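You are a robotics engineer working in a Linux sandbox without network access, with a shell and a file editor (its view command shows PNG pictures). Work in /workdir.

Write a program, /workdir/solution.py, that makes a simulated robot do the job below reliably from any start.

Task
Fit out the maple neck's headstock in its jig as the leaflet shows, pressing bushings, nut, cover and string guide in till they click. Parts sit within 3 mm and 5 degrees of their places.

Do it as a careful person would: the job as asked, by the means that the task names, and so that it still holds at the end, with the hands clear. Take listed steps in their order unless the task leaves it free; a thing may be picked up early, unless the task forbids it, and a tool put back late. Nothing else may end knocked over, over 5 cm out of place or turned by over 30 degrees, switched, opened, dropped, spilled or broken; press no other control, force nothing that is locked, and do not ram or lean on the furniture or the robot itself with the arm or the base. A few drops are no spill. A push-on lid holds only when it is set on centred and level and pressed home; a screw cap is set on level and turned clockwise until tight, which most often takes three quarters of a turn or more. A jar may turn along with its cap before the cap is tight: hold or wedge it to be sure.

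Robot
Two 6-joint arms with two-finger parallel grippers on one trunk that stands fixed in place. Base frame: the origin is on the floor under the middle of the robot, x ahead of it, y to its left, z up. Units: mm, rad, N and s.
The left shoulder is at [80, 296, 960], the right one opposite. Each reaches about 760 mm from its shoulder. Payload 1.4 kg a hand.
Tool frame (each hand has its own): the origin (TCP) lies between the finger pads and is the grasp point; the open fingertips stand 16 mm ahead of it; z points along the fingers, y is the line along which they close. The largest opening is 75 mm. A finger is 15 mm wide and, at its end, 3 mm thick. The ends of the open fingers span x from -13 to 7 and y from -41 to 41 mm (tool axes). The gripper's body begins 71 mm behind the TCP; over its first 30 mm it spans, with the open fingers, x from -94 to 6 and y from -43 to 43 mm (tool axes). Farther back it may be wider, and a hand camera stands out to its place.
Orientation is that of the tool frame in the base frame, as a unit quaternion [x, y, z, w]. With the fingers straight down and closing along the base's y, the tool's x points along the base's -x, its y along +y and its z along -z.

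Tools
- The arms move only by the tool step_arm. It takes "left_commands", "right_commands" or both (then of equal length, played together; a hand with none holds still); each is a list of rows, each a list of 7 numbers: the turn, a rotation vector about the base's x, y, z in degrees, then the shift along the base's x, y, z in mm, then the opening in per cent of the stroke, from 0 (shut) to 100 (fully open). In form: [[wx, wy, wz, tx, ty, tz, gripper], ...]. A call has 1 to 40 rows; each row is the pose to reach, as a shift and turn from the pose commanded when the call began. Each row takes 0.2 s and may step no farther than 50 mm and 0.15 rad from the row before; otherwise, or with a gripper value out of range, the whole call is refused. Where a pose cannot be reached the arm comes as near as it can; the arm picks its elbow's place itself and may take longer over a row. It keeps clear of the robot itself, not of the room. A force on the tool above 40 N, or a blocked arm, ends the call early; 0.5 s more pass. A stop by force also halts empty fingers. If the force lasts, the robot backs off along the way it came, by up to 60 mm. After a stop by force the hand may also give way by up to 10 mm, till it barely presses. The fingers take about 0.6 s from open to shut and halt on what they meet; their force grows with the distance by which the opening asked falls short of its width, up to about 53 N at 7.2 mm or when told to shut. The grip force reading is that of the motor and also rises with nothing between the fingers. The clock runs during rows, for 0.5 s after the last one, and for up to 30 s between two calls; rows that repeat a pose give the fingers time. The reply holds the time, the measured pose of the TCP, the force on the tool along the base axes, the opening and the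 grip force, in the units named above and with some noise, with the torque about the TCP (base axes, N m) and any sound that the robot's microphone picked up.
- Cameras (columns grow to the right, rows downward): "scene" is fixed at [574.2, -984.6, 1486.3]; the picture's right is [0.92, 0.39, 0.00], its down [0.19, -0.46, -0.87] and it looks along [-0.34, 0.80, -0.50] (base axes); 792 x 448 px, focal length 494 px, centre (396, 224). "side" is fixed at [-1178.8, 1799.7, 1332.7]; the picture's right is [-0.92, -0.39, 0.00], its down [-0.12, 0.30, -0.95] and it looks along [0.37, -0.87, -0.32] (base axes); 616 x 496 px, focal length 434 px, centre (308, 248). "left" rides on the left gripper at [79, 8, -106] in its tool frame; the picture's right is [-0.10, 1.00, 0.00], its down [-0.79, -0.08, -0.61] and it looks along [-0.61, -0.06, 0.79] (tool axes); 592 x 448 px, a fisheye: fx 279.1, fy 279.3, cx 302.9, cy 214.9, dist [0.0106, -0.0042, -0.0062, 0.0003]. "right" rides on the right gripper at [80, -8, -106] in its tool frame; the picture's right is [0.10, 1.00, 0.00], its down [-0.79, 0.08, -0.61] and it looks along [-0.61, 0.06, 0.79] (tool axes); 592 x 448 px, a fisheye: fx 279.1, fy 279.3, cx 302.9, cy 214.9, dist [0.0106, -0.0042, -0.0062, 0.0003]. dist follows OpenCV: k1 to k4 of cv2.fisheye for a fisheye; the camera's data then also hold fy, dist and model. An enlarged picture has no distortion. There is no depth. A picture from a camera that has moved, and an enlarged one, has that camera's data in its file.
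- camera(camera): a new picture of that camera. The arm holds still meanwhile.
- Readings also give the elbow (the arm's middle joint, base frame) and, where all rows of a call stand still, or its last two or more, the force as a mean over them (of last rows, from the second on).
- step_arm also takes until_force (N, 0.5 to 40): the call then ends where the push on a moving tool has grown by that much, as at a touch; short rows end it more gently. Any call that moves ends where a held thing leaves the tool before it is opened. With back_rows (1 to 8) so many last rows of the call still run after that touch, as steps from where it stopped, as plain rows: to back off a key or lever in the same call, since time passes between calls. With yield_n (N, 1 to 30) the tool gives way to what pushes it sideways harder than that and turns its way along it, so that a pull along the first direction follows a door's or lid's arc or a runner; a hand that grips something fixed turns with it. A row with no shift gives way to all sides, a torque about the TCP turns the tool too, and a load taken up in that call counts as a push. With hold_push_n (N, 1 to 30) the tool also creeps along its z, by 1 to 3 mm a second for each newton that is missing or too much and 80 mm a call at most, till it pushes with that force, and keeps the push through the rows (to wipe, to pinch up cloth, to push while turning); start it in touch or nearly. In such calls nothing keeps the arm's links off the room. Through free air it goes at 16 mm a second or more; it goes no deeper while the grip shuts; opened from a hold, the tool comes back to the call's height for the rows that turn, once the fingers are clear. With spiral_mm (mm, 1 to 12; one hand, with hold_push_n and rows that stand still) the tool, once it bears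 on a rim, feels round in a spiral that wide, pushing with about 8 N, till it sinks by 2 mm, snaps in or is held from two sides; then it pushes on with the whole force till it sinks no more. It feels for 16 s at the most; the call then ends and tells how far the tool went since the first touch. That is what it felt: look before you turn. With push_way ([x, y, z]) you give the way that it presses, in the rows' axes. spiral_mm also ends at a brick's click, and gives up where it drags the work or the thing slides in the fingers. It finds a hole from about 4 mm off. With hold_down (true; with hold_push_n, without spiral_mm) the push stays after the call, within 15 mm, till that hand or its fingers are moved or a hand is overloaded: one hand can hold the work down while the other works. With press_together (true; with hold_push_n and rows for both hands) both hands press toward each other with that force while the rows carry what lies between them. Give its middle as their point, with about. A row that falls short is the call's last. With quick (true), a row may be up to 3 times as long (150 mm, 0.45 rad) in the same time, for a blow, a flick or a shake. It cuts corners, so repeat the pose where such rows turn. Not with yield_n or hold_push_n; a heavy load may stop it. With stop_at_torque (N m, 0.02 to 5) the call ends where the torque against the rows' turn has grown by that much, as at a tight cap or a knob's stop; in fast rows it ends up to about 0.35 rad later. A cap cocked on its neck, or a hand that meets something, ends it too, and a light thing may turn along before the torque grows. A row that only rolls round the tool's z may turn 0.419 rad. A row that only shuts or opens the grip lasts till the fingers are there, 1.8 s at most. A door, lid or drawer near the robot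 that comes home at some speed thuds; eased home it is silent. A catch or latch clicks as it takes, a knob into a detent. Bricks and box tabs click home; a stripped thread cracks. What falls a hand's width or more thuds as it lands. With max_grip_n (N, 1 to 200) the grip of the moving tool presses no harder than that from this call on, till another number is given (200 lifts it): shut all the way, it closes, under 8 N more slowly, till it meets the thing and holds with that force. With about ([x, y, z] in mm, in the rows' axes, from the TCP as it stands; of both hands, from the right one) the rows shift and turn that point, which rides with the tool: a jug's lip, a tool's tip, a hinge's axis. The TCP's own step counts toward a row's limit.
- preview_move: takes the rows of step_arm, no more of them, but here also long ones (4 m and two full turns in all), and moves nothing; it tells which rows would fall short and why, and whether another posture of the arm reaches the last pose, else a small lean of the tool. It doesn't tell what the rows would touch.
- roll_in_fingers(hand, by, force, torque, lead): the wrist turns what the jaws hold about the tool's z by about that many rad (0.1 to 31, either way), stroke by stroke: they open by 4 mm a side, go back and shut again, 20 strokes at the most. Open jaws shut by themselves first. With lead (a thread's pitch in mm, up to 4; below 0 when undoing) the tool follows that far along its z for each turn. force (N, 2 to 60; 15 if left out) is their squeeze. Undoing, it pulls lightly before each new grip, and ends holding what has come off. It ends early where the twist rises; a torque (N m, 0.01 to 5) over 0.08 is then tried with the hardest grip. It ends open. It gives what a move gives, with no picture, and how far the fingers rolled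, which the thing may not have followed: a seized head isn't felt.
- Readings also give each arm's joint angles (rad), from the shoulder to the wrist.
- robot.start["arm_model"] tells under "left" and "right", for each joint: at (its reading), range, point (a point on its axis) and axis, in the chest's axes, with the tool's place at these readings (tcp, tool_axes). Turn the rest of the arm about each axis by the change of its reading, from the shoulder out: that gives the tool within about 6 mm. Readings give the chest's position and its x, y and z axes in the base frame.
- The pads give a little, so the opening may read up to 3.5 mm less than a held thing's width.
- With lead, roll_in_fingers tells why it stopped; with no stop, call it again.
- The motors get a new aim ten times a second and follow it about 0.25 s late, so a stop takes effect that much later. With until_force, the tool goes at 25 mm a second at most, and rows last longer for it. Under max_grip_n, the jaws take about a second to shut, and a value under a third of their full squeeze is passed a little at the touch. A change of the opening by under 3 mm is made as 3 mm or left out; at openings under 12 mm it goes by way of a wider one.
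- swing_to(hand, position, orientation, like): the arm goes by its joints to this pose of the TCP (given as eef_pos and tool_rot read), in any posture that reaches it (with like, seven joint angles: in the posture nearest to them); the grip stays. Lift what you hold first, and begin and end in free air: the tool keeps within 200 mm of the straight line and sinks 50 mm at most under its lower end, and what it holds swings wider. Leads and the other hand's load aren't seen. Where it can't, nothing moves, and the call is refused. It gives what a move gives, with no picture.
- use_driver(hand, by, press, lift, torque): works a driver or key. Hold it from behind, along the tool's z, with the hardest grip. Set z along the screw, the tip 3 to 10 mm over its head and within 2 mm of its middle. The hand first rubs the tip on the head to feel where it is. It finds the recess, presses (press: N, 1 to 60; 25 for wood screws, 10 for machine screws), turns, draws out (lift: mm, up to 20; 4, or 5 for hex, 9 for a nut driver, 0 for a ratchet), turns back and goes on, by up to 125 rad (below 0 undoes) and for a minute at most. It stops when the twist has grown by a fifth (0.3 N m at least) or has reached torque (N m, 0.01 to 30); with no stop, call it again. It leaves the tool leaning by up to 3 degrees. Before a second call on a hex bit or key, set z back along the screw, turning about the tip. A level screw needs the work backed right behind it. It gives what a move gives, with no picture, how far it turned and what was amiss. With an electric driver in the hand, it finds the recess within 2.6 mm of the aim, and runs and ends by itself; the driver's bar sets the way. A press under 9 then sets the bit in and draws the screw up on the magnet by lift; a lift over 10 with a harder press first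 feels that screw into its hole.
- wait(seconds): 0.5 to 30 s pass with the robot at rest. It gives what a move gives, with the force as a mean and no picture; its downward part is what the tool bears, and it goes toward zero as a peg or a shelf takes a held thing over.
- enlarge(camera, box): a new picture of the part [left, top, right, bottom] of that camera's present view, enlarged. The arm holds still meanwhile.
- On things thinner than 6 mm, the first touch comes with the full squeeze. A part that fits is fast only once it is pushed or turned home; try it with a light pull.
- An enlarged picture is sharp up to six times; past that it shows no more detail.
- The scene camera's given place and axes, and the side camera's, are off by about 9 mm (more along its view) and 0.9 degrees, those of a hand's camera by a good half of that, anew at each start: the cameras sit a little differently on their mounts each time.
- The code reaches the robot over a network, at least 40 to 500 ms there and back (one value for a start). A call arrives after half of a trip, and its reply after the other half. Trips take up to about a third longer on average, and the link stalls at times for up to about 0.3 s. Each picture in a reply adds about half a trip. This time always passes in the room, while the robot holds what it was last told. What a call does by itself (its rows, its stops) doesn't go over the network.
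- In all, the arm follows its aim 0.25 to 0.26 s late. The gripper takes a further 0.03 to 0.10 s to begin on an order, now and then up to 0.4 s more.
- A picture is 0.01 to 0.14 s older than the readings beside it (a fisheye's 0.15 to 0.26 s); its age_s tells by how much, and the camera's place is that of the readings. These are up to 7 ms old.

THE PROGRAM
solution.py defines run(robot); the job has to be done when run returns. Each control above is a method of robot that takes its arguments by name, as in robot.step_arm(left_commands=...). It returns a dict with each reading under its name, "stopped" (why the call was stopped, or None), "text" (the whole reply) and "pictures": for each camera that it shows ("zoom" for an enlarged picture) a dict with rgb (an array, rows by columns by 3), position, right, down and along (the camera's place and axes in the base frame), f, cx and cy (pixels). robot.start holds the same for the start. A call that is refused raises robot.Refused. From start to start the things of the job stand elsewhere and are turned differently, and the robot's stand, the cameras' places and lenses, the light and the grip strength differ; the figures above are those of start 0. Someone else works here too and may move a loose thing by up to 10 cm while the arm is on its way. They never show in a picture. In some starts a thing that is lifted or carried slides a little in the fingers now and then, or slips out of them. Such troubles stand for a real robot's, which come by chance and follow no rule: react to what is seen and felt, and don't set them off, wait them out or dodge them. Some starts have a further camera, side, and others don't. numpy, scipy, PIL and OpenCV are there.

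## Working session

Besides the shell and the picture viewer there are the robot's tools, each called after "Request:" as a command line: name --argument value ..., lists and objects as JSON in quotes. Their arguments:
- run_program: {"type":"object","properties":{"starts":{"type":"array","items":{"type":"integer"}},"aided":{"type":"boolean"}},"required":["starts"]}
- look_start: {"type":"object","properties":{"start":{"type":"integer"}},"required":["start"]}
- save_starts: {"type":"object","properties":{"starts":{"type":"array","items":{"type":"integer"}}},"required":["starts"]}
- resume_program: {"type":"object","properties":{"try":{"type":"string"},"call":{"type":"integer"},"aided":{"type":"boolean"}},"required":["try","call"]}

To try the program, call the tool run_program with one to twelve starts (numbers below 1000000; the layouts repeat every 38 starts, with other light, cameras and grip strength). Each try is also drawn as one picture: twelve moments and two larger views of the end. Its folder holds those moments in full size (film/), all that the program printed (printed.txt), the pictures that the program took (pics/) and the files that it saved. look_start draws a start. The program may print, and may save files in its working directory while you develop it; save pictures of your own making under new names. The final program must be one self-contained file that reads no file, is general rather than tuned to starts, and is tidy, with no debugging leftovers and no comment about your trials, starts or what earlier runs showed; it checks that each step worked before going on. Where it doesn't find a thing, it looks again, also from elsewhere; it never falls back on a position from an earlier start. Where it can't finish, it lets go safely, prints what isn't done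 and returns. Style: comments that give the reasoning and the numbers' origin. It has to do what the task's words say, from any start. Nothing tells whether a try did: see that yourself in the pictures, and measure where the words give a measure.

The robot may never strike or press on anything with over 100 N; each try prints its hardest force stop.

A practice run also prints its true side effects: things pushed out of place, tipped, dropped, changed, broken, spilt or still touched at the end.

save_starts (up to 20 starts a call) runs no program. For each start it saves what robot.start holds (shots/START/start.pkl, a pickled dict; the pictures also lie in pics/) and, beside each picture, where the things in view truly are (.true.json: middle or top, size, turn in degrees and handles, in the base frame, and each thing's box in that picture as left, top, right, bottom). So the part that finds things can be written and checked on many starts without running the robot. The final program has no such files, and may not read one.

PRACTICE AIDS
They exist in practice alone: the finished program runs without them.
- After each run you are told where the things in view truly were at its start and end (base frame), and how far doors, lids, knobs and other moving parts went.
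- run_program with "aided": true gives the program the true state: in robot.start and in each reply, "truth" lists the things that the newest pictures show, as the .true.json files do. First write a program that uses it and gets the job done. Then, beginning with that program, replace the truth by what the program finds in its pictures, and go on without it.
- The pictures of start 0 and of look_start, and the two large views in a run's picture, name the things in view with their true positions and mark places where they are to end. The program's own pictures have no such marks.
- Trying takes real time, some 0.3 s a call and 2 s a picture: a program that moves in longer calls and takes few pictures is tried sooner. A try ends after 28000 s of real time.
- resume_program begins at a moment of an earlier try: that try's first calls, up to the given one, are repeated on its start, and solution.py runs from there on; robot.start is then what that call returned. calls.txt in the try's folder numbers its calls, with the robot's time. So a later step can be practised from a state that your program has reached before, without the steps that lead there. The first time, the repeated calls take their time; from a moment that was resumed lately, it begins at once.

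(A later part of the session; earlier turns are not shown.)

```bash
cd /workdir && cat dev/src/a_geom.py dev/src/b_shapes.py dev/src/c_vision.py
```

```text
"""Fit out a guitar neck's headstock in its jig.

The leaflet's order: six machine heads into the jig's pockets, the neck over their posts, and then
six bushings, the nut, the truss rod cover and the string guide, each pressed in till it clicks.

The fits leave well under 1 mm of play, and the arms read some mm and degrees off. So:
- Things are found by fitting models of their edges to enlarged pictures from the hand cameras.
- The same fits calibrate the arms, and every command makes up for the joints' friction.
- Before a part goes in, one picture shows it in the fingers together with its hole. It enters
  tipped, so that the hole's wall lines it up, and it is pressed home with the fingertips.
- Each step is checked. A part that was moved, has slipped or has fallen is looked for and taken anew.

Units are mm, N and rad; named tilts, yaws and rolls are in degrees. Poses are 4 x 4 matrices in the
base frame, unless another frame is named.
"""
import collections
import contextlib
import dataclasses
import functools
import itertools

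import cv2
import numpy as np
from scipy.spatial import ConvexHull
from scipy.spatial.transform import Rotation


class Failure(Exception):
    """A step did not work."""


class Hopeless(Failure):
    """Trying the same again won't help."""


class Stopped(Failure):
    """The robot has ended a move early."""


# --------------------------------------------------------------------------- poses

DOWN = np.array([0.0, 0.0, -1.0])


def pose(place=(0, 0, 0), turn=(0, 0, 0)):
    T = np.eye(4)
    T[:3, :3] = cv2.Rodrigues(np.array(turn, float))[0]
    T[:3, 3] = place
    return T


def shift(x=0.0, y=0.0, z=0.0):
    return pose((x, y, z))


def spin(x=0.0, y=0.0, z=0.0):
    """A turn about the origin, from a rotation vector in degrees."""
    return pose(turn=np.radians([x, y, z]))


def raised(T, height):
    return shift(z=height) @ T


def nudge(six):
    """The pose made of a shift and a rotation vector; the inverse of `six_of`."""
    return pose(six[:3], six[3:6])


def six_of(T):
    return np.r_[T[:3, 3], Rotation.from_matrix(T[:3, :3]).as_rotvec()]


def inv(T):
    U = np.eye(4)
    U[:3, :3] = T[:3, :3].T
    U[:3, 3] = -T[:3, 3] @ T[:3, :3]
    return U


def carry(T, points):
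    """Points given in the frame T, as seen from outside it."""
    return np.asarray(points, float) @ T[:3, :3].T + T[:3, 3]


def gap(A, B):
    """The shift and the turn, both in base axes, that lead from pose(s) A to pose(s) B."""
    way = B[..., :3, 3] - A[..., :3, 3]
    turn = Rotation.from_matrix((B[..., :3, :3] @ np.swapaxes(A[..., :3, :3], -1, -2)).reshape(-1, 3, 3))
    return np.concatenate([way, turn.as_rotvec().reshape(way.shape)], -1)


def between(A, B, step=20.0, count=None):
    """Evenly spaced poses on the straight way from A (left out) to B."""
    way = gap(A, B)
    count = count or int(max(norm(way[:3]) / step, norm(way[3:]) / 0.1)) + 1
    poses = []
    for part in np.arange(1, count + 1) / count:
        T = pose(turn=part * way[3:]) @ A
        T[:3, 3] = A[:3, 3] + part * way[:3]
        poses.append(T)
    return poses


def norm(v):
    return np.linalg.norm(v, axis=-1)


def unit(v):
    return v / np.maximum(norm(v), 1e-9)[..., None]


def yaw_of(T):
    return np.degrees(np.arctan2(T[1, 0], T[0, 0]))


def lean_of(T):
    """The angle between the pose's z axis and the vertical, in degrees."""
    return np.degrees(np.arccos(np.clip(T[2, 2], -1, 1)))


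def wrap(angle):
    return (angle + np.pi) % (2 * np.pi) - np.pi


# --------------------------------------------------------------------------- shapes

# A tone says how the inside of an edge differs from its outside: (lighter, yellower).
GOLD, WHITE, STEEL, BLACK = (-0.2, 1.0), (0.6, -0.8), (0.0, -1.0), (-0.8, -0.6)
LIGHTER, DARKER, ANY = (1.0, 0.0), (-1.0, 0.0), (0.0, 0.0)


def trace(corners, step, closed=True):
    """Points about `step` apart along a polygon, with the direction of travel at each."""
    corners = np.array(corners, float)
    if closed:
        corners = np.vstack([corners, corners[:1]])
    legs = np.diff(corners, axis=0)
    ends = np.cumsum(norm(legs))
    count = max(2, int(ends[-1] / step))
    at = (np.arange(count) + 0.5) * ends[-1] / count
    leg = np.searchsorted(ends, at)
    way = unit(legs[leg])
    return corners[leg + 1] - way * (ends[leg] - at)[:, None], way


def mark(corners, tone, step=1.0, closed=True):
    """An edge drawn on a level face, running anticlockwise as seen from above."""
    return *trace(corners, step, closed), tone


def ring(x, y, z, radius, count=32):
    angle = np.arange(count) * 2 * np.pi / count
    return np.c_[x + radius * np.cos(angle), y + radius * np.sin(angle), np.full(count, z)]


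def oblong(x, y, z, size_x, size_y):
    return [(x + i * size_x / 2, y + j * size_y / 2, z) for i, j in ((-1, -1), (1, -1), (1, 1), (-1, 1))]


def lathe(*profile):
    """Points of a body of revolution about z, from (radius, height) pairs."""
    return np.vstack([ring(0, 0, z, radius) for radius, z in profile])


def block(low, high, radius=0.0):
    """Points of a box whose edges are rounded with this radius."""
    corners = np.array(list(itertools.product(*zip(np.add(low, radius), np.subtract(high, radius)))))
    ball = unit(np.array([v for v in itertools.product((-2, -1, 0, 1, 2), repeat=3) if 2 in np.abs(v)], float))
    return (corners[:, None] + radius * ball).reshape(-1, 3)


class Solid:
    """A convex body."""

    def __init__(self, points, tone=ANY):
        hull = ConvexHull(points)
        self.points = hull.points[hull.vertices]
        self.planes = np.unique(hull.equations.round(3), axis=0)
        self.tone = tone

    def outline(self, eye, step):
        """Its silhouette from `eye`, running anticlockwise as seen from there."""
        ahead = unit(self.points.mean(0) - eye)
        right = unit(np.cross(ahead, (0.3, 0.5, 0.81)))
        rays = self.points - eye
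        flat = np.c_[rays @ right, rays @ np.cross(right, ahead)] / (rays @ ahead)[:, None]
        return trace(self.points[cv2.convexHull(1000 * flat.astype('f4'), returnPoints=False).ravel()], step)

    def crossed(self, eye, points):
        """How far along each ray from `eye` (1 is at its point) the body begins; inf on a miss."""
        height = self.planes[:, :3] @ eye + self.planes[:, 3]
        rate = (points - eye) @ self.planes[:, :3].T
        at = -height / np.where(np.abs(rate) < 1e-9, 1e-9, rate)
        enter, leave = np.where(rate < 0, at, 0).max(1), np.where(rate >= 0, at, np.inf).min(1)
        return np.where(enter < leave, enter, np.inf)


class Shape:
    """Convex solids, of which the silhouette shows (a point every `step` mm), and marks.

    `bulk` lists the convex bodies that the hand must keep clear of, where these are not the solids.
    """

    def __init__(self, solids=(), marks=(), step=1.0, bulk=None):
        self.solids, self.marks, self.step = list(solids), list(marks), step
        self.bulk = [np.array(body, float) for body in bulk or [solid.points for solid in self.solids]]
        self.points = np.vstack([solid.points for solid in self.solids] + [edge[0] for edge in self.marks])

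    def bottom(self, T):
        """The height of its lowest point at pose(s) T."""
        return (T[..., 2, :3] @ self.points.T).min(-1) + T[..., 2, 3]

    def holds_any(self, points):
        return any(((points @ solid.planes[:, :3].T + solid.planes[:, 3]).max(1) < 0).any() for solid in self.solids)

    def edges(self, eye):
        """Points, directions and tones of the edges seen from `eye` (in the shape's own frame)."""
        # A mark at height 0 lies on the underside.
        found = [edge for edge in self.marks if (edge[0][0, 2] < eye[2]) == (edge[0][0, 2] > 0) or not self.solids]
        for solid in self.solids:
            points, way = solid.outline(eye, self.step)
            keep = np.ones(len(points), bool)
            for other in self.solids:
                if other is not solid:
                    # An edge in front of a solid of its own colour shows as little as a hidden one.
                    keep &= other.crossed(eye, points) > (1e9 if other.tone == solid.tone else 1)
            found.append((points[keep], way[keep], solid.tone))
        return (np.vstack([f[0] for f in found]), np.vstack([f[1] for f in found]),
                np.vstack([np.tile(f[2], (len(f[0]), 1)) for f in found]))


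def colour_all(tone, *bodies):
    return [Solid(points, tone) for points in bodies]


# All sizes below were measured from enlarged pictures, in mm. Heights count from the bench's top,
# which the calibration holds at BENCH.
BENCH = 740.0

# Neck: the origin lies on its underside, below the middle pair of holes; y points to the heel.
HEADSTOCK, FRETBOARD, NUT_END, HEEL = 14.0, 26.0, 118.0, 578.0
HOLES = [(x, y) for x in (-21, 21) for y in (-38, 0, 38)]
GUIDE_HOLE, COVER_SLOT, NUT_SLOT = (0, 19), (0, 76), (0, 114.7)
FRETS = NUT_END + 648 * (1 - 2 ** (-np.arange(20) / 12))  # the usual scale of 648 mm
DOTS = [(x, FRETS[n - 1:n + 1].mean()) for n in (3, 5, 7, 9, 12, 15, 17, 19) for x in ((-11, 11) if n == 12 else (0,))]
RIM = [(12, -68), (28, -63), (34, -52), (36, 58)]
NECK = Shape(
    [Solid([(side * half, y, z) for side in (-1, 1) for half, y in ((21.5, NUT_END), (29, HEEL))
            for z in (20.5, FRETBOARD)], BLACK)],
    [mark(ring(x, y, HEADSTOCK, 5.1), DARKER) for x, y in HOLES]
    + [mark(ring(*GUIDE_HOLE, HEADSTOCK, 2.25), DARKER), mark(oblong(*COVER_SLOT, HEADSTOCK, 8.8, 16.7), DARKER),
       mark([(x, y, HEADSTOCK) for x, y in [(-x, y) for x, y in RIM[::-1]] + RIM], ANY, 3.0, closed=False)]
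    + [mark(ring(x, y, FRETBOARD + 0.3, 2.93), LIGHTER, 0.7) for x, y in DOTS], step=5.0,
    bulk=[block((-36, -68, 0), (36, 94, HEADSTOCK)), block((-23, 102, 0), (23, 111, 24.6)),
          block((-26, NUT_END, 0), (26, 350, FRETBOARD)), block((-29, 350, 0), (29, HEEL, FRETBOARD))])

# Jig: the origin lies on the bench, below the middle of the plate; y points to the cradle.
PLATE, POCKET, NECK_SEAT = 22.0, 17.0, 30.0
JIG = Shape(marks=[mark(oblong(x, y, PLATE, 22.9, 18.9), ANY, 1.5) for x, y in HOLES]
            + [mark(oblong(0, 0, PLATE, 80, 120), WHITE, 2.0)],
            bulk=[block((-40, -62, 0), (40, 580, 10)), block((-40, -60, 0), (40, 60, PLATE)),
                  block((-40, 508, 0), (40, 568, 42))]
            # The leaflet's stand leans away behind the jig.
            + [block((65 + 0.55 * z, -20, 0), (400, 540, z + 40)) for z in range(0, 320, 40)])
CRADLE = Shape(marks=[mark(oblong(x, 538, 42, 8, 60), ANY, 1.5) for x in (-35.5, 35.5)])  # in the jig's frame

# Rack: the origin lies on the bench, below the cover's place. It stands beside the jig.
RACK_TOP, RACK_BY_JIG = 12.0, shift(-100, 368)
PINS = [(0, 50 + 37 * k) for k in range(6)]
RACK = Shape(marks=[mark(oblong(0, 80, RACK_TOP, 40, 350), ANY, 2.0)],
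             bulk=[block((-20, -95, 0), (20, 255, RACK_TOP))] + [ring(x, y, RACK_TOP + 6, 2.5, 8) for x, y in PINS])

# Loose parts: the origin is the middle of the underside.
HEAD = Shape(colour_all(GOLD, block((-10.8, -8.8, 0), (10.8, 8.8, 13), 1.5), lathe((2.9, 12), (2.9, 39.2), (2.1, 40)),
                        carry(shift(z=9) @ spin(y=90), lathe((2.4, 10), (2.4, 26))))
             + [Solid(block((23, -9, 6), (37, 9, 12), 2.9), WHITE)], step=0.8)
POST = Shape(colour_all(GOLD, lathe((2.9, 12), (2.9, 39.2), (2.1, 40))),  # a machine head's, in that one's frame
             [mark(ring(0, 0, 40, 2.1), ANY, 0.4)], step=0.4)
BUSHING = Shape(colour_all(GOLD, lathe((7.1, 6.4), (7.1, 10.2), (6.6, 10.7)),
                           lathe((4.4, 0), (4.75, 0.4), (4.75, 6.9))),
                [mark(ring(0, 0, z, 3.7), ANY, 0.5) for z in (0, 10.7)], step=0.4)
NUT = Shape([Solid(block((-21.5, -3, 0), (21.5, 3, 10.8), 0.7), WHITE)],
            [mark(oblong(x, 0, 10.8, 0.9, 4.6), DARKER, 1.1) for x in np.arange(-17.5, 18, 7)], step=0.6)
COVER = Shape(colour_all(BLACK, block((-12, -15, 7.3), (12, 15, 11), 0.8), block((-4, -8, 0), (4, 8, 7.8), 0.4)),
              [mark(oblong(0, 0, 0, 7.6, 15.6), ANY, 0.6)], step=0.6)
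GUIDE = Shape(colour_all(ANY, lathe((6, 13.5), (6, 17.5), (4.5, 19)), lathe((3.5, 8), (3.5, 14)),
                         lathe((2, 0), (2, 8.5))),
              [mark(ring(0, 0, 19, 4.5), ANY, 0.4)], step=0.4)

# Gripper, in the tool's frame. A finger's sections: z, from and to in x, from and to beyond the opening.
FINGER = [(14.3, -7.4, 5.85, 0, 2.8), (-12.4, -28.2, 5.7, 0.45, 7.6),
          (-46.7, -51.1, 5.9, 2.5, 21.6), (-72, -80, 6, 2.5, 33)]
PALM = Shape([Solid(block((-94, -48, -130), (8, 48, -58)))])


@functools.lru_cache(64)
def fingers(opening):
    sections = [[[(x, side * (opening / 2 + y), z) for x in (x0, x1) for y in (y0, y1)] for z, x0, x1, y0, y1 in FINGER]
                for side in (-1, 1)]
    return Shape([Solid(a + b, DARKER) for finger in sections for a, b in zip(finger, finger[1:])], step=0.7)

# --------------------------------------------------------------------------- seeing

def to_pixels(lens, points):
    """Pixel places of points given in the camera's frame; (0, 0) is the first pixel's middle."""
    x, y, z = np.moveaxis(points, -1, 0)
    if 'dist' in lens:
        radius = np.hypot(x, y) + 1e-9
        angle = np.arctan2(radius, z)
        gain = angle * np.polyval(np.r_[lens['dist'][::-1], 1], angle ** 2) / radius
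    else:
        gain = 1 / np.maximum(z, 1e-3)
    return np.stack([lens['cx'] + lens['f'] * gain * x, lens['cy'] + lens.get('fy', lens['f']) * gain * y], -1) - 0.5


def sample(image, pixels):
    return cv2.remap(image, pixels.astype('f4'), None, cv2.INTER_LINEAR)


def tones(rgb):
    """Lightness and yellowness as logarithms, which keep their contrast in a shadow."""
    return np.stack([np.log(rgb.mean(-1) + 40) * 1.4,
                     np.log((rgb[..., :2].mean(-1) + 12) / (rgb[..., 2] + 12)) * 1.2], -1)


class View:
    """A picture, the pose of the camera that took it, and the mask of its usable pixels."""

    def __init__(self, picture, T):
        self.lens, self.T = picture, T
        self.rgb = cv2.GaussianBlur(picture['rgb'].astype('f4'), (0, 0), 0.7)
        self.arm = self.state = self.tool = self.width = None  # the arm that took it, and how that stood
        self.error = np.eye(4)  # the correction that has been made to T and to the tool's pose
        self.clear = None
        self.uncover()

    def uncover(self):
        self.clear = np.zeros(self.rgb.shape[:2], 'u1')
        self.clear[4:-4, 4:-4] = 1

    def project(self, points):
        return to_pixels(self.lens, carry(inv(self.T), points))

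    def cover(self, shape, T, margin=1.0, floor=-np.inf):
        """Rule out the pixels that a shape hides (above `floor`), and `margin` mm round them."""
        for solid in shape.solids:
            points = carry(T, solid.outline(carry(inv(T), self.T[:3, 3]), 3.0)[0])
            points = points[carry(inv(self.T), points)[:, 2] > 20]  # the rest lies far outside the picture
            if len(points) < 3 or points[:, 2].max() < floor:
                continue
            points[:, 2] = np.maximum(points[:, 2], floor)
            scale = self.lens['f'] / norm(points.mean(0) - self.T[:3, 3])
            outline = cv2.convexHull(np.clip(self.project(points), -9000, 9000).round().astype('i4'))
            cv2.fillConvexPoly(self.clear, outline, 0)
            cv2.polylines(self.clear, [outline], True, 0, int(2 * margin * scale) + 1)

    def edges(self, shape, T, floor=-np.inf):
        """The shape's edges that should show here: points, tones, pixels, outward normals."""
        points, way, tone = shape.edges(carry(inv(T), self.T[:3, 3]))
        world = carry(T, points)
        pixels = self.project(world)
        along = unit(self.project(carry(T, points + 0.01 * way)) - pixels)
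        keep = (sample(self.clear, np.clip(pixels, -9, 9000)[None])[0] > 0) & (world[:, 2] > floor)
        distance = norm(world - self.T[:3, 3])
        keep &= distance < 2.5 * distance[keep].min(initial=np.inf)  # the far ones of a slanting view blur together
        return points[keep], tone[keep], pixels[keep], along[keep][:, ::-1] * (-1, 1)


def find_edges(view, pixels, normals, tone, reach):
    """For each pixel, how far along its normal the nearest good edge lies, and how strong it is."""
    stride = np.maximum(reach / 12, 0.5)[:, None]
    offsets = np.arange(-16, 17) * stride
    line = pixels[:, None] + offsets[..., None] * normals[:, None]
    along = normals[:, None, ::-1] * (-1, 1) * np.maximum(stride, 0.8)[..., None]
    rgb = np.mean([sample(view.rgb, line + k * along) for k in range(-2, 3)], 0, float)
    # A logarithm would pull a blurred edge toward its dark side, so its tangent is used here.
    mean = rgb.mean(1, keepdims=True)
    profile = (tones(mean + 0.01 * (rgb - mean)) - tones(mean)) * 100
    drop = (profile[:, :-4] + profile[:, 1:-3] - profile[:, 3:-1] - profile[:, 4:]) / 2
    plain = norm(drop)
    known = np.any(tone, axis=1)[:, None]
    strength = np.where(known, 0.75 * np.maximum((drop * tone[:, None]).sum(-1), 0) + 0.25 * plain, plain)
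    strength *= sample(view.clear, line[:, 2:-2]) > 0
    left, middle, right = strength[:, :-2], strength[:, 1:-1], strength[:, 2:]
    peak = offsets[:, 3:-3] + 0.5 * stride * (left - right) / np.minimum(left + right - 2 * middle, -1e-6)
    merit = np.sqrt(middle) * (middle >= np.maximum(left, right)) * np.exp(-(peak / reach[:, None]) ** 2)
    pick = np.arange(len(pixels)), merit.argmax(1)
    return peak[pick], middle[pick] * (merit[pick] > 0)


class Fit:
    """A shape's pose from its edges in the views, starting at T, which is known to within `spread`.

    T: the pose found. info: what the pictures alone tell of it (inverse covariance of a nudge in
    the shape's frame). support: the share of the expected edges that are there. count: their number.
    """

    def __init__(self, shape, views, T, spread, reach=2.0, floor=-np.inf, frame=None):
        # `spread` holds in `frame`, if one is given. The 7th unknown: edges that all lie a little outside.
        local = np.eye(4) if frame is None else inv(frame) @ T
        about = np.eye(7)
        about[:3, :3] = about[3:6, 3:6] = local[:3, :3]
        about[:3, 3:6] = np.cross(local[:3, 3], local[:3, :3].T).T
        prior = about.T @ np.diag(np.r_[spread, 0.1] ** -2.0) @ about
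        self.T, self.info, self.support, self.count = T, np.zeros((6, 6)), 0.0, 0
        for radius in np.geomspace(reach, 0.5, 5).tolist() + [0.5]:
            rows = [self.measure(shape, view, radius, floor) for view in views]
            slope, miss, strength = (np.concatenate(column) for column in zip(*rows))
            if len(miss) < 8:
                return
            drift = np.r_[six_of(inv(T) @ self.T), 0]
            step = np.zeros(7)
            for _ in range(6):
                rest = miss - slope @ step
                # Edges are good to about 0.06 mm, but neighbours err alike: 40 count in full at most.
                weight = (strength / (strength + 0.08)) ** 2 / (1 + (3 * rest / radius) ** 2) ** 2
                weight *= min(1, 40 / len(miss)) / (0.06 * radius / 0.5) ** 2
                info = slope.T @ (slope * weight[:, None])
                step = np.linalg.solve(info + prior, slope.T @ (weight * miss) - prior @ drift)
            self.T = self.T @ nudge(step)
        self.info = info[:6, :6] - np.outer(info[6, :6], info[6, :6]) / (info[6, 6] + prior[6, 6])
        self.support = np.mean((np.abs(miss - slope @ step) < 0.25) & (strength > 0.05))
        self.count = len(miss)

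    @property
    def merit(self):
        """Edges found less edges missed, to compare poses that show different edges."""
        return self.count * (2 * self.support - 1)

    def measure(self, shape, view, radius, floor):
        points, tone, pixels, normals = view.edges(shape, self.T, floor)
        if not len(points):
            return np.zeros((0, 7)), np.zeros(0), np.zeros(0)
        moved = view.project(carry(self.T, points[:, None] + 0.01 * np.eye(3))) - pixels[:, None]
        pull = (moved * normals[:, None]).sum(-1) / 0.01  # pixels along the normal for each mm
        scale = norm(pull)
        offset, strength = find_edges(view, pixels, normals, tone, np.maximum(radius * scale, 2.0))
        slope = np.c_[pull, np.cross(points, pull), scale] / scale[:, None]
        return slope, offset / scale, strength


def search(shape, view, poses, reach, grain=1.0, floor=-np.inf):
    """Slide the shape level, up to `reach` mm from each of the poses (which share one place).

    Gives the best pose and the share of the shape's edges that it explains. The picture is
    resampled on a level plane, `grain` mm a pixel, where sliding is a correlation.
    """
    eye = view.T[:3, 3]
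    drawn = []
    for T in poses:
        points, way, tone = shape.edges(carry(inv(T), eye))
        middle = np.array(view.clear.shape[::-1]) / 2
        keep = (np.abs(view.project(carry(T, points)) - middle) < 1.2 * middle).all(1)
        keep &= (carry(T, points)[:, 2] > floor) & (unit(eye - carry(T, points))[:, 2] > 0.15)  # not seen edge-on
        if keep.sum() < 8:
            return poses[0], 0.0
        drawn.append((carry(T, points[keep]), carry(T, (points + 0.01 * way)[keep]), tone[keep]))
    level = np.median(drawn[0][0][:, 2])

    def flatten(points):
        return (eye + (points - eye) * (level - eye[2]) / (points[:, 2:] - eye[2]))[:, :2] / grain

    every = flatten(np.vstack([d[0] for d in drawn]))
    low, pad = np.floor(every.min(0)).astype(int), int(reach / grain)
    size = np.ceil(every.max(0)).astype(int) - low + 1
    x, y = np.meshgrid(*(np.arange(a - pad, a + n + pad) * grain for a, n in zip(low, size)), indexing='ij')
    pixels = np.clip(view.project(np.dstack([x, y, np.full(x.shape, level)])), -9, 9000)
    blur = 0.4 * grain * view.lens['f'] / norm(drawn[0][0].mean(0) - eye)
    image = cv2.GaussianBlur(tones(sample(cv2.GaussianBlur(view.rgb, (0, 0), blur), pixels)), (0, 0), 1.0)
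    clear = cv2.erode(sample(view.clear, pixels), np.ones((5, 5), 'u1')).astype('f4')
    gx, gy = np.gradient(image, axis=(0, 1))
    # Every clear edge counts alike, so that a faint outline that fits beats a bright one that doesn't.
    gain = clear / np.sqrt((gx ** 2 + gy ** 2).sum(-1) + 0.04 ** 2)
    gx, gy = gx * gain[..., None], gy * gain[..., None]
    fields = [*np.moveaxis(np.dstack([gx, gy]), -1, 0), (gx ** 2 - gy ** 2).sum(-1), (2 * gx * gy).sum(-1), clear]
    best, found = -1.0, poses[0]
    for T, (points, ahead, tone) in zip(poses, drawn):
        place = flatten(points)
        tx, ty = unit(flatten(ahead) - place).T
        plain = ~np.any(tone, axis=1)
        weights = [*(-ty * tone.T), *(tx * tone.T), plain * (ty ** 2 - tx ** 2), plain * -2 * tx * ty, tx * 0 + 1]
        sums = []
        for field, weight in zip(fields, weights):
            stamp = np.zeros(size, 'f4')
            np.add.at(stamp, tuple((place.round().astype(int) - low).T), weight)
            sums.append(cv2.matchTemplate(field.astype('f4'), stamp, cv2.TM_CCORR) if weight.any() else 0)
        score = sum(sums[:-1]) / np.maximum(sums[-1], min(0.7 * len(place), 200))
        if score.max() > best:
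            i, j = np.unravel_index(score.argmax(), score.shape)
            best, found = score.max(), shift((i - pad) * grain, (j - pad) * grain) @ T
    return found, best


def spots(view, centre, reach, tone, size):
    """Places within `reach` of `centre`, at its height, where a patch under `size` mm has this tone."""
    x, y = np.meshgrid(*(np.arange(c - reach, c + reach) for c in centre[:2]), indexing='ij')
    places = np.dstack([x, y, np.full(x.shape, centre[2])])
    pixels = np.clip(view.project(places), -9, 9000)
    image = (tones(sample(view.rgb, pixels)) @ tone).astype('f4')
    clear = cv2.erode(sample(view.clear, pixels), np.ones((5, 5), 'u1')) > 0
    image[~clear] = np.median(image[clear]) if clear.any() else 0
    disc = cv2.getStructuringElement(cv2.MORPH_ELLIPSE, (size, size))
    image = cv2.GaussianBlur(cv2.morphologyEx(image, cv2.MORPH_TOPHAT, disc), (0, 0), size / 7)
    peaks = (image >= cv2.dilate(image, disc)) & (image > 0.12) & clear
    return places[peaks][np.argsort(-image[peaks])]
```

```bash
cd /workdir && cat dev/src/e_world.py
```

```text
# --------------------------------------------------------------------------- things and their grips

TILTS, YAWS = np.arange(-50, 51, 5), np.arange(0, 360, 15)  # the grips that are considered, in degrees
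ANY_WAY, EITHER_WAY, ONE_WAY = range(24), (0, 12), (0,)  # as indices into YAWS


def around(point, radius):
    """The corners of an octahedron, to tell a camera which space to take in."""
    return np.asarray(point) + radius * np.vstack([np.eye(3), -np.eye(3)])


def turned(T, point, angles):
    """T turned about the vertical through `point`, by each of the angles (degrees)."""
    return [shift(*point) @ spin(z=angle) @ shift(*-np.asarray(point)) @ T for angle in angles]


def pinch(height, tips, tilt, yaw, lean=0.0):
    """The tool's pose that pinches the z axis at `height`, with the fingers' lowest edge at `tips`."""
    sine, cosine = np.sin(np.radians(tilt)), np.cos(np.radians(tilt))
    end, back, front = FINGER[0][:3]
    x = (back + front) / 2 + 4 * sine  # a tilted pad holds a flat thing near its lower corner
    z = end - (height - tips - max((front - x) * sine, (back - x) * sine)) / cosine
    return hand_at((0, 0, height), tilt, yaw, lean) @ shift(-x, 0, -z)


@functools.lru_cache(16)
def hand_points(opening):
    """Points on the hand in the tool's frame: fingers, palm, wrist motor and camera."""
    sections = np.array(FINGER)
    points = [*itertools.product((-94, -45, 8), (-48, 0, 48), [-60]), *itertools.product([-130], (-45, 45), [-180]),
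              *around((86, 0, -115), 20)]
    for z in (14.3, 7, -2, -12.4, -24, -35, -46.7, -72):
        x0, x1, y0, y1 = (np.interp(-z, -sections[:, 0], column) for column in sections.T[1:])
        x0 = min(x0, 1.1 * (z + 72) - 94)  # the back edge counts as running straight to the palm's corner
        points += [(x, side * (opening / 2 + y), z)
                   for x in np.linspace(x0, x1, 4) for y in (y0 - 4, y1) for side in (-1, 1)]
    return np.array(points)


@dataclasses.dataclass(eq=False)
class Kind:
    """A kind of loose part. Heights are in the part's own frame."""

    name: str
    shape: Shape
    tone: tuple  # its colour and
    size: int  # its breadth, for spotting it from afar
    width: float  # It is pinched where it is this wide,
    height: float  # at this height,
    tips: float  # with the fingers reaching down to here,
    grips: tuple  # and closing at one of these yaws.
    entry: float  # how far it goes into its hole
    over: float  # how far above its seat it first meets something: the hole's rim or the post's tip
    feet: list  # It enters with one of these points of its lower edge first,
    inside: float  # aimed this far inside the hole,
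    tip: float  # tipped by so many degrees,
    sunk: float  # and has entered once it is this far down.
    falls: list  # the turns (degrees about x and y) after which it can also lie on level ground
    holds: list  # where it can be pinched then: height, width, and along which axis (None: any across z)
    press: float = None  # the opening of the fingers whose tips can press it home; None if it sits loose
    round: bool = False

    def __post_init__(self):
        self.opening, self.top = self.width + 10, self.shape.points[:, 2].max()
        self.middle = np.array([0, 0, self.height / 2])
        self.radius = norm(self.shape.points - self.middle).max()
        self.scene = max(48, 40 + self.radius)  # a picture of this radius also shows enough of what it sits in
        self.rests = [spin(*turn) @ shift(*-self.middle) for turn in [(0, 0)] + self.falls]
        self.rests = [raised(T, -self.shape.bottom(T)) for T in self.rests]
        self.grasps = np.array([[pinch(self.height, self.tips, tilt, yaw) for yaw in YAWS] for tilt in TILTS])
        self.barred = np.where(np.isin(range(len(YAWS)), self.grips), 0, np.inf)
        self.turns = ANY_WAY if self.round else ONE_WAY

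    def yaws(self, T, span=180):
        """The turns about the vertical that are worth trying when looking for it near pose T."""
        return [0] if self.round and abs(T[2, 2]) > 0.99 else sorted(range(-span, span + 1, 10), key=abs)

    def ways(self, foot):
        """The level directions in which `foot` lies from the middle, and in which it slides to the hole's wall."""
        low = unit(np.array(foot) if self.round else np.sign(foot))
        return low, -low if self.over > self.entry else low  # a bore's wall lies outside its post

    def tipped(self, foot, inside, depth, tip):
        """The part's pose over its seat with `foot` so far inside the rim and below it, tipped by `tip` degrees."""
        low, way = self.ways(foot)
        place = foot - inside * way + (depth - self.over) * DOWN
        return shift(*place) @ spin(*tip * np.cross(low, DOWN)) @ shift(*-np.array(foot))


HEADS = Kind('machine head', HEAD, GOLD, 31, width=5.8, height=30, tips=22.5, grips=ANY_WAY, entry=5, over=5,
             feet=oblong(0, 0, 0, 21.6, 17.6), inside=3.5, tip=8, sunk=3.0, holds=[(30, 5.8, None)],
             falls=[(90, 0), (-90, 0), (102, 0), (-102, 0), (0, -90), (0, -106), (0, 140)])
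BUSHINGS = Kind('bushing', BUSHING, GOLD, 31, width=14.2, height=8.5, tips=4.8, grips=ANY_WAY, entry=6.1, over=19.1,
                feet=ring(0, 0, 0, 3.2, 6), inside=1.8, tip=12, sunk=4.0, press=8.5, round=True,
                falls=[(0, 69), (0, 90), (0, 180)], holds=[(8.5, 14.2, None), (1.5, 9.5, None)])
NUTS = Kind('nut', NUT, WHITE, 21, width=6, height=8.5, tips=6, grips=EITHER_WAY, entry=4.8, over=4.8,
            feet=[(0, 3, 0)], inside=2, tip=5, sunk=2.0, press=0,
            falls=[(90, 0), (180, 0)], holds=[(7, 43, 0), (4, 43, 0), (5.4, 10.8, 2), (2.5, 6, 1)])
# The nut can also lie in the mouth of a slot, borne by both its edges: these poses, from the one in which it stands.
ASLANT = [shift(0, 2.8 * side, 2.2) @ spin(x=47 * side) for side in (-1, 1)]
COVERS = Kind('truss rod cover', COVER, BLACK, 45, width=30, height=9.2, tips=6.8, grips=EITHER_WAY, entry=7.2,
              over=7.2, feet=oblong(0, 0, 0, 8, 16), inside=3, tip=12, sunk=3.2, press=0,
              falls=[(0, 38), (41, 0), (0, 90), (0, 180)], holds=[(9.2, 30, 1), (9.2, 24, 0), (1.5, 16, 1)])
GUIDES = Kind('string guide', GUIDE, STEEL, 21, width=12, height=15.5, tips=11, grips=ANY_WAY, entry=7.3, over=7.3,
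              feet=ring(0, 0, 0, 2, 6), inside=1.6, tip=15, sunk=3.7, press=0, round=True,
              falls=[(0, 74), (0, 90), (0, 180)], holds=[(15.5, 12, None), (3, 4, None)])


class Thing:
    """A shape at pose T. A part also has a kind, and has no pose while it is lost or in a hand."""

    def __init__(self, shape, T=None, kind=None):
        self.shape, self.T, self.kind = shape, T, kind
        self.seat = None  # once it is fitted: its pose in the frame of the jig or the neck
        self.last = None  # the place where it got lost
        self.homes = []  # its pose at the outset, and those in the seats that it was bound for
        self.aslant = False  # whether it leans in a slot; T is then the pose that closing fingers will give it
        self.doubts = 0  # how often in a row it has seemed to lie otherwise than was thought

    def lose(self, place):
        self.T, self.seat, self.last, self.aslant = None, None, np.array(place), False


class Landmark(Thing):
    """A thing that lies level on the bench and whose pose is part of the calibration."""

    def __init__(self, calibration, shape, T):
        self.calibration, self.shape, self.name = calibration, shape, len(calibration.value)
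        self.anchor = shift(T[0, 3], T[1, 3], BENCH) @ spin(z=yaw_of(T))
        calibration.add(self.name, np.zeros(6), (100, 100, 0.4, 0.0005, 0.001, 0.3))

    @property
    def T(self):
        return self.anchor @ nudge(self.calibration.value[self.name])

    def sighted(self, view, fit):
        """Feed a fit to the calibration. Gives how far off it stays, in standard deviations."""
        seen = inv(view.T) @ fit.T
        # What the arm's model leaves out: about 0.3 mm and 1.5 mrad at the fingertips.
        tips = inv(fit.T) @ view.tool
        spread = np.array([six_of(tips @ nudge(row) @ inv(tips)) for row in np.diag([0.3] * 3 + [0.0015] * 3)])
        covariance = np.linalg.inv(fit.info + np.diag([1e-4] * 3 + [1] * 3)) + spread.T @ spread
        return self.calibration.observe([view.arm.side, self.name],
                                        functools.partial(self.miss, view.arm, view.state, seen), covariance)

    def miss(self, arm, state, seen):
        return six_of(inv(arm.camera(state) @ seen) @ self.T)


class Bench:
    """What is known to be where."""

    def __init__(self):
        self.neck = self.jig = self.rack = None
        # After a mishap, chance has a say in the choice of grips, and tool poses that have failed are shunned.
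        self.whim, self.dice, self.shunned = 0.0, np.random.default_rng(0), []
        self.parts = [Thing(kind.shape, kind=kind) for kind in [HEADS] * 6 + [BUSHINGS] * 6 + [NUTS, COVERS, GUIDES]]

    def all_of(self, kind):
        return [part for part in self.parts if part.kind is kind]

    def loose(self, kind):
        return [part for part in self.all_of(kind) if part.seat is None and part.T is not None]

    def things(self, skip=None):
        return [thing for thing in [self.neck, self.jig, self.rack, *self.parts]
                if thing is not None and thing is not skip and thing.T is not None]

    @staticmethod
    def beside(points, T, body):
        """How far the points lie outside the footprint of a body at pose T (below 0: inside)."""
        ways = ring(0, 0, 0, 1, 16) @ spin(z=yaw_of(T))[:3, :3].T
        return (points @ ways.T - (carry(T, body) @ ways.T).max(0)).max(-1)

    def surfaces(self):
        """The broad surfaces of rack, jig and neck: height, pose and body. Pins and leaflet bear nothing."""
        return [(carry(thing.T, body)[:, 2].max(), thing.T, body) for thing in self.things() if thing not in self.parts
                for body in thing.shape.bulk if 10 < np.ptp(body[:, 0]) < 100]

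    def ground(self, places):
        """The height of the topmost surface at the place(s)."""
        return np.max([np.where(self.beside(places, T, body) < 0, height, BENCH)
                       for height, T, body in self.surfaces()], 0)

    def is_ground(self, level, place, within):
        return np.any(np.abs(self.ground(np.vstack([place, ring(*place, within, 8)])) - level) < 1)

    def clearance(self, points, skip=None):
        """How clear the points are of everything: 1 stands for 6 mm beside a thing or 3 mm above it."""
        clear = (points[..., 2] - BENCH) / 3
        middle = points.reshape(-1, 3).mean(0)
        for thing in self.things(skip):
            for body in thing.shape.bulk:
                if self.beside(middle, thing.T, body) < 300:
                    above = (points[..., 2] - carry(thing.T, body)[:, 2].max()) / 3
                    low = above < 1
                    beside = self.beside(points[low], thing.T, body) / 6
                    clear[low] = np.minimum(clear[low], np.maximum(above[low], beside))
        return clear

    def mask(self, view, skip=None):
        """Rule out what the hand and the known parts (but one) hide in a view."""
        hide_fingers(view)
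        for part in self.parts:
            if part is not skip and part.T is not None and norm(part.T[:3, 3] - view.T[:3, 3]) < 700:
                view.cover(part.shape, part.T, 1.0, self.ground(part.T[:3, 3]))
        return view

    def free_spots(self):
        """Places on the bare bench, between its front edge and the jig, where a part can be set down."""
        spots = carry(self.jig.T, list(itertools.product(range(-215, -80, 25), range(-130, 400, 25), [0])))
        room = np.min([self.beside(spots, thing.T, body) for thing in self.things() for body in thing.shape.bulk], 0)
        return spots[room > min(50, room.max() - 5)]


def locate(shape, view, T, point, reach, swing, heights=(0,)):
    """Find a flat landmark near pose T: within `reach` mm at `point`, and `swing` degrees."""
    found = []
    for height in heights:
        poses = turned(raised(T, height), point, np.linspace(-swing, swing, 2 * int(swing / 1.5) + 1))
        found.append(search(shape, view, poses, reach, 1.5 if reach > 30 else 1.0))
    spread, slack = (10, 10, 10, 0.06, 0.06, 0.06), 3.5 if len(heights) > 1 else 2.0
    fits = [Fit(shape, [view], guess, spread, slack, frame=shift(*point))
            for guess, _ in sorted(found, key=lambda guess: -guess[1])[:2]]
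    if max(fit.support for fit in fits) < 0.8:  # under a far tilted camera, a fit settles only at the second go
        fits += [Fit(shape, [view], fit.T, spread, 2 * slack, frame=shift(*point)) for fit in fits]
    return max(fits, key=lambda fit: fit.support)


def recognise(kind, view, poses, reach, floor):
    """The fit of a part that lies within `reach` mm of one of the poses, as high up as they do."""
    shape = kind.shape
    guess, _ = search(shape, view, poses, reach, 0.6, floor)
    yaw = 0.1 if len(kind.yaws(guess)) > 1 else 0.001
    T = Fit(shape, [view], guess, (3, 3, 1, 0.1, 0.1, yaw), 2.0, floor, frame=shift(*guess[:3, 3])).T
    # One picture tells the direction of a part well and its distance badly, so it is slid along
    # the line of sight till it rests on its ground. A standing part's lean under 5 degrees is noise.
    turn, middle = gap(guess, T)[3:], carry(T, kind.middle)
    leaning = norm(turn[:2]) > 0.09 or abs(guess[2, 2]) < 0.99
    if not leaning:
        T = pose(turn=turn * (0, 0, 1)) @ guess
        T = shift(*middle - carry(T, kind.middle)) @ T
    ray = middle - view.T[:3, 3]
    T = shift(*ray * (shape.bottom(guess) - shape.bottom(T)) / ray[2]) @ T
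    lean = 0.05 if leaning else 0.003
    return Fit(shape, [view], T, (2, 2, 0.1, lean, lean, yaw), 1.0, floor, frame=shift(*T[:3, 3]))


def guesses(bench, kind, view, place, reach, rests):
    """Fits of a part near the line of sight through `place`: in each of these rests, on each ground there."""
    eye, fits = view.T[:3, 3], []
    for level in {BENCH} | {round(height) for height, _, _ in bench.surfaces()}:
        spot = eye + (place - eye) * (level + 6 - eye[2]) / (place[2] - eye[2])
        for rest in rests if bench.is_ground(level, spot, 0.7 * reach) else []:
            poses = turned(shift(*spot[:2], level) @ rest, spot, kind.yaws(rest))
            fit = recognise(kind, view, poses, reach, level + 0.7)
            if fit.count > 40 and bench.is_ground(level, carry(fit.T, kind.middle), 4):
                fits.append(fit)
    return sorted(fits, key=lambda fit: -fit.merit)


def overlook(arm, tool, place, least):
    """The tool's pose, raised by `least` mm or till the camera looks down on the place at 45 degrees.

    Seen at a flatter angle, a small error in a thing's height makes a large one in its place.
    """
    camera = tool @ arm.camera_mount()
    way = place - camera[:3, 3]
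    slant = max(np.pi / 4, np.arccos(-camera[2, 2]) - 0.5)  # it must stay within 0.5 rad of the picture's middle
    return raised(tool, max(least, norm(way[:2]) / np.tan(slant) + way[2]))


def vantage(arm, point, back, tilt=5, yaw=0):
    """A pose in reach, as near as can be to the one asked, that shows the point clear of the fingers."""
    grid = np.array(list(itertools.product(range(-20, 55, 5), range(-90, 91, 10), (-40, 0, 50, 100))))
    aside = shift(0.325 * (106 + back) - 79, 0, -back)  # the point lies 18 degrees off the fingers' direction
    inward = unit((arm.pivots[0] - point) * (1, 1, 0))
    poses = np.array([hand_at(point + short * inward, *angles) @ aside for *angles, short in grid])
    cost = np.where(arm.room(poses) > 0.15, np.abs(grid - (tilt, yaw, 0)) @ (1, 0.3, 1), np.inf)
    if np.isinf(cost.min()):
        raise Failure(f'the {arm.side} arm cannot look at {np.round(point)}')
    return poses[cost.argmin()]


# --------------------------------------------------------------------------- choosing grips

CRUISE = BENCH + 72  # the tallest things in the way are the posts in the jig, 56 mm high
# The fingers open so many mm wider than what they take: widely if there is room, as a landing hand swings by 6 mm.
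ROOMY, TIGHT = 19, 10
Move = collections.namedtuple('Move', 'cost arm grasp width spare goal last')  # last: the goal is the seat


def awkwardness(bench, arm, part, tools, height, opening=None):
    """How near each tool pose is to the arm's stops and to things other than the part; inf if it won't do."""
    room = np.minimum(arm.room(tools), arm.room(raised(tools, max(0, CRUISE - height) + 10)))
    clear = np.zeros(room.shape)
    if room.max() > 0.04:
        reached, points = tools[room > 0.04], hand_points(opening or part.kind.opening)
        points = points @ np.swapaxes(reached[:, :3, :3], 1, 2) + reached[:, None, :3, 3]
        clear[room > 0.04] = bench.clearance(points, part).min(1)
    cost = 3 * np.maximum(0, 1 - room / 0.25) ** 2 + 3 * np.maximum(0, 1 - clear) ** 2
    for way in (gap(failed, tools) for failed in bench.shunned):
        cost += 1.5 * ((norm(way[..., :3]) < 15) & (norm(way[..., 3:]) < 0.35))
    return np.where(clear > 0.15, cost + bench.whim * bench.dice.random(room.shape), np.inf)


def grip_costs(bench, arm, part, T, spare=ROOMY):
    """For each of the kind's grips, how bad it is with the part at T and the fingers open by `spare` mm."""
    tools = T @ part.kind.grasps
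    tilt = np.degrees(np.arcsin(-tools[..., 2, 0]))  # a level camera judges distance badly
    lean = np.degrees(np.arcsin(tools[..., 2, 1]))
    facing = np.cross(tools[..., :3, 1], (0, 0, 1))[..., :2] @ unit(T[:2, 3] - arm.pivots[0, :2])  # 1: straight out
    cost = awkwardness(bench, arm, part, tools, T[2, 3], part.kind.width + spare)
    cost += ((tilt - 5) / 40) ** 2 + (np.maximum(0, tilt - 30) / 15) ** 2 + (lean / 25) ** 2 + 0.15 * (1 - facing)
    return np.where(tools[..., 2, 2] < -0.5, cost, np.inf)


def entry_costs(bench, arm, part, seat, grasps):
    """For each of the kind's feet and each grasp, how awkward the tipped entry is."""
    kind = part.kind
    poses = [seat @ kind.tipped(foot, kind.inside, 0, kind.tip) for foot in kind.feet]
    return np.array([awkwardness(bench, arm, part, T @ grasps, seat[2, 3]) for T in poses])


def seat_costs(bench, arm, part, seat):
    """For each of the kind's grips, how bad it is for bringing the part into its seat."""
    kind = part.kind
    upright = grip_costs(bench, arm, part, raised(seat, 3 + max(0, kind.entry - kind.tips)), TIGHT)
    return upright + 0.5 * entry_costs(bench, arm, part, seat, kind.grasps).min(0) + kind.barred


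def match(take, put, turns):
    """The cheapest grip that serves at both ends of a move: its cost, the part's turn, its index."""
    total = take + np.array([np.roll(put, -turn, 1) for turn in turns])
    turn, *index = np.unravel_index(total.argmin(), total.shape)
    return total.min(), turns[turn], tuple(index)


def handover_spots(bench, arms, part):
    """Free spots on the bench, the handiest for all these arms first. An arm is most at ease 380 mm out."""
    spots = bench.free_spots()
    reach = np.max([np.abs(norm(spots[:, :2] - arm.pivots[0, :2]) - 380) for arm in arms], 0)
    return spots[np.argsort(reach + 0.1 * norm(spots - part.T[:3, 3]))]


def standing_moves(bench, arms, part, spare, seat, end):
    """The moves that take a standing part toward its seat.

    Only the first arm reaches the seats, at the costs `end`. A part that it can't bring there in one go is first
    set down on the bench, by either arm, where and how it suits.
    """
    kind, first = part.kind, arms[0]
    take = {arm: grip_costs(bench, arm, part, part.T, spare) + kind.barred for arm in arms}
    cost, turn, index = match(take[first], end, kind.turns)
    yield Move(cost, first, kind.grasps[index], kind.width, spare, seat @ spin(z=YAWS[turn]), True)
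    detour = 1.2 if kind is not COVERS else 2.5  # the cost of handling it twice; the cover tips over easily
    if cost > detour + end.min() and kind is not GUIDES:  # the guide doesn't stand on its pin
        for arm in (arm for arm in arms if take[arm].min() < np.inf):
            for spot in handover_spots(bench, (first, arm), part)[:6:3]:
                there = {a: grip_costs(bench, a, part, shift(*spot)) for a in {first, arm}}
                for turn in ANY_WAY:
                    onward = match(np.roll(there[first], -turn, 1) + kind.barred, end, kind.turns)[0]
                    cost, _, index = match(take[arm], there[arm], [turn])
                    goal = shift(*spot) @ spin(z=YAWS[turn])
                    yield Move(cost + onward + detour, arm, kind.grasps[index], kind.width, spare, goal, False)


def fallen_grasps(part, height, width, axis):
    """The grasps that pinch a fallen part along a level line, at one of its kind's holds."""
    T, shape = part.T, part.shape
    point = carry(T, (0, 0, height))
    line = unit(np.cross(T[:3, 2], DOWN) + (0, 0.02, 0)) if axis is None else T[:3, axis]
    yaw, dip = np.degrees(np.arctan2(line[1], line[0])), min(4, point[2] - shape.bottom(T) - 1.2)
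    grasps = [inv(T) @ shift(*point) @ pinch(0, -dip, tilt, yaw + side) for tilt in TILTS for side in (-90, 90)]
    return np.array([grasp for grasp in grasps
                     if abs(line[2]) < 0.25 and not shape.holds_any(carry(grasp, hand_points(width + TIGHT)))])


def righting_moves(bench, arms, part, spare, seat):
    """The moves for a fallen part: it is taken with the hand tilted one way, and put down tilted the other.

    That turns it by some 80 degrees at most. Let go of within 12 degrees of upright, it stands.
    Otherwise it falls again, but onto a better side or in a handier place.
    """
    kind = part.kind
    for arm, (height, width, axis) in itertools.product(arms, kind.holds):
        grasps = fallen_grasps(part, height, width, axis)
        take = awkwardness(bench, arm, part, part.T @ grasps, part.T[2, 3], width + spare) if len(grasps) else [np.inf]
        if np.isinf(np.min(take)):
            continue
        grasps, take = grasps[take < np.inf], take[take < np.inf] + 0.5 * (width != kind.width)
        spot = handover_spots(bench, (arms[0], arm), part)[0]
        out = unit(spot[:2] - arms[0].pivots[0, :2])
        bearing = np.degrees(np.arctan2(*(spot - arm.pivots[0])[1::-1]))
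        hands = np.array([hand_at(spot, tilt, bearing + yaw) for tilt in TILTS for yaw in (0, -60, 60)])
        goals = hands[:, None] @ np.linalg.inv(grasps)
        goals[..., 2, 3] += spot[2] - part.shape.bottom(goals)
        lean, top = np.degrees(np.arccos(np.clip(goals[..., 2, 2], -1, 1))), goals[..., :2, 2] @ out
        if kind is GUIDES:  # it doesn't stand. With its top pointing outward, it can be taken straight to its hole.
            rest = 10 + np.abs(lean - 80) / 10 - 2 * top
        else:
            rest = np.where(lean < 12, lean / 10, 8 + lean / 20)
        cost = take + rest + awkwardness(bench, arm, part, goals @ grasps, spot[2], width + TIGHT)
        index = np.unravel_index(cost.argmin(), cost.shape)
        yield Move(cost[index], arm, grasps[index[1]], width, spare, goals[index], False)
        if kind is GUIDES and arm is arms[0] and width == kind.width:
            goals = np.array([seat @ spin(z=yaw) for yaw in YAWS])
            cost = take + awkwardness(bench, arm, part, raised(goals, 3)[:, None] @ grasps, seat[2, 3])
            cost += 0.5 * np.array([entry_costs(bench, arm, part, goal, grasps).min(0) for goal in goals])
            index = np.unravel_index(cost.argmin(), cost.shape)
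            yield Move(cost[index], arm, grasps[index[1]], width, spare, goals[index[0]], True)


def next_move(bench, arms, part, seat, end):
    """The best next move toward its seat for a loose part; one of infinite cost if there is none."""
    best = Move(np.inf, *[None] * 6)
    for spare, risk in (ROOMY, 0), (TIGHT, 1.5):
        if best.cost > 2 + risk:
            moves = (standing_moves(bench, arms, part, spare, seat, end) if lean_of(part.T) < 25
                     else righting_moves(bench, arms, part, spare, seat))
            best = min([best, *(move._replace(cost=move.cost + risk) for move in moves)], key=lambda move: move.cost)
    return best
```

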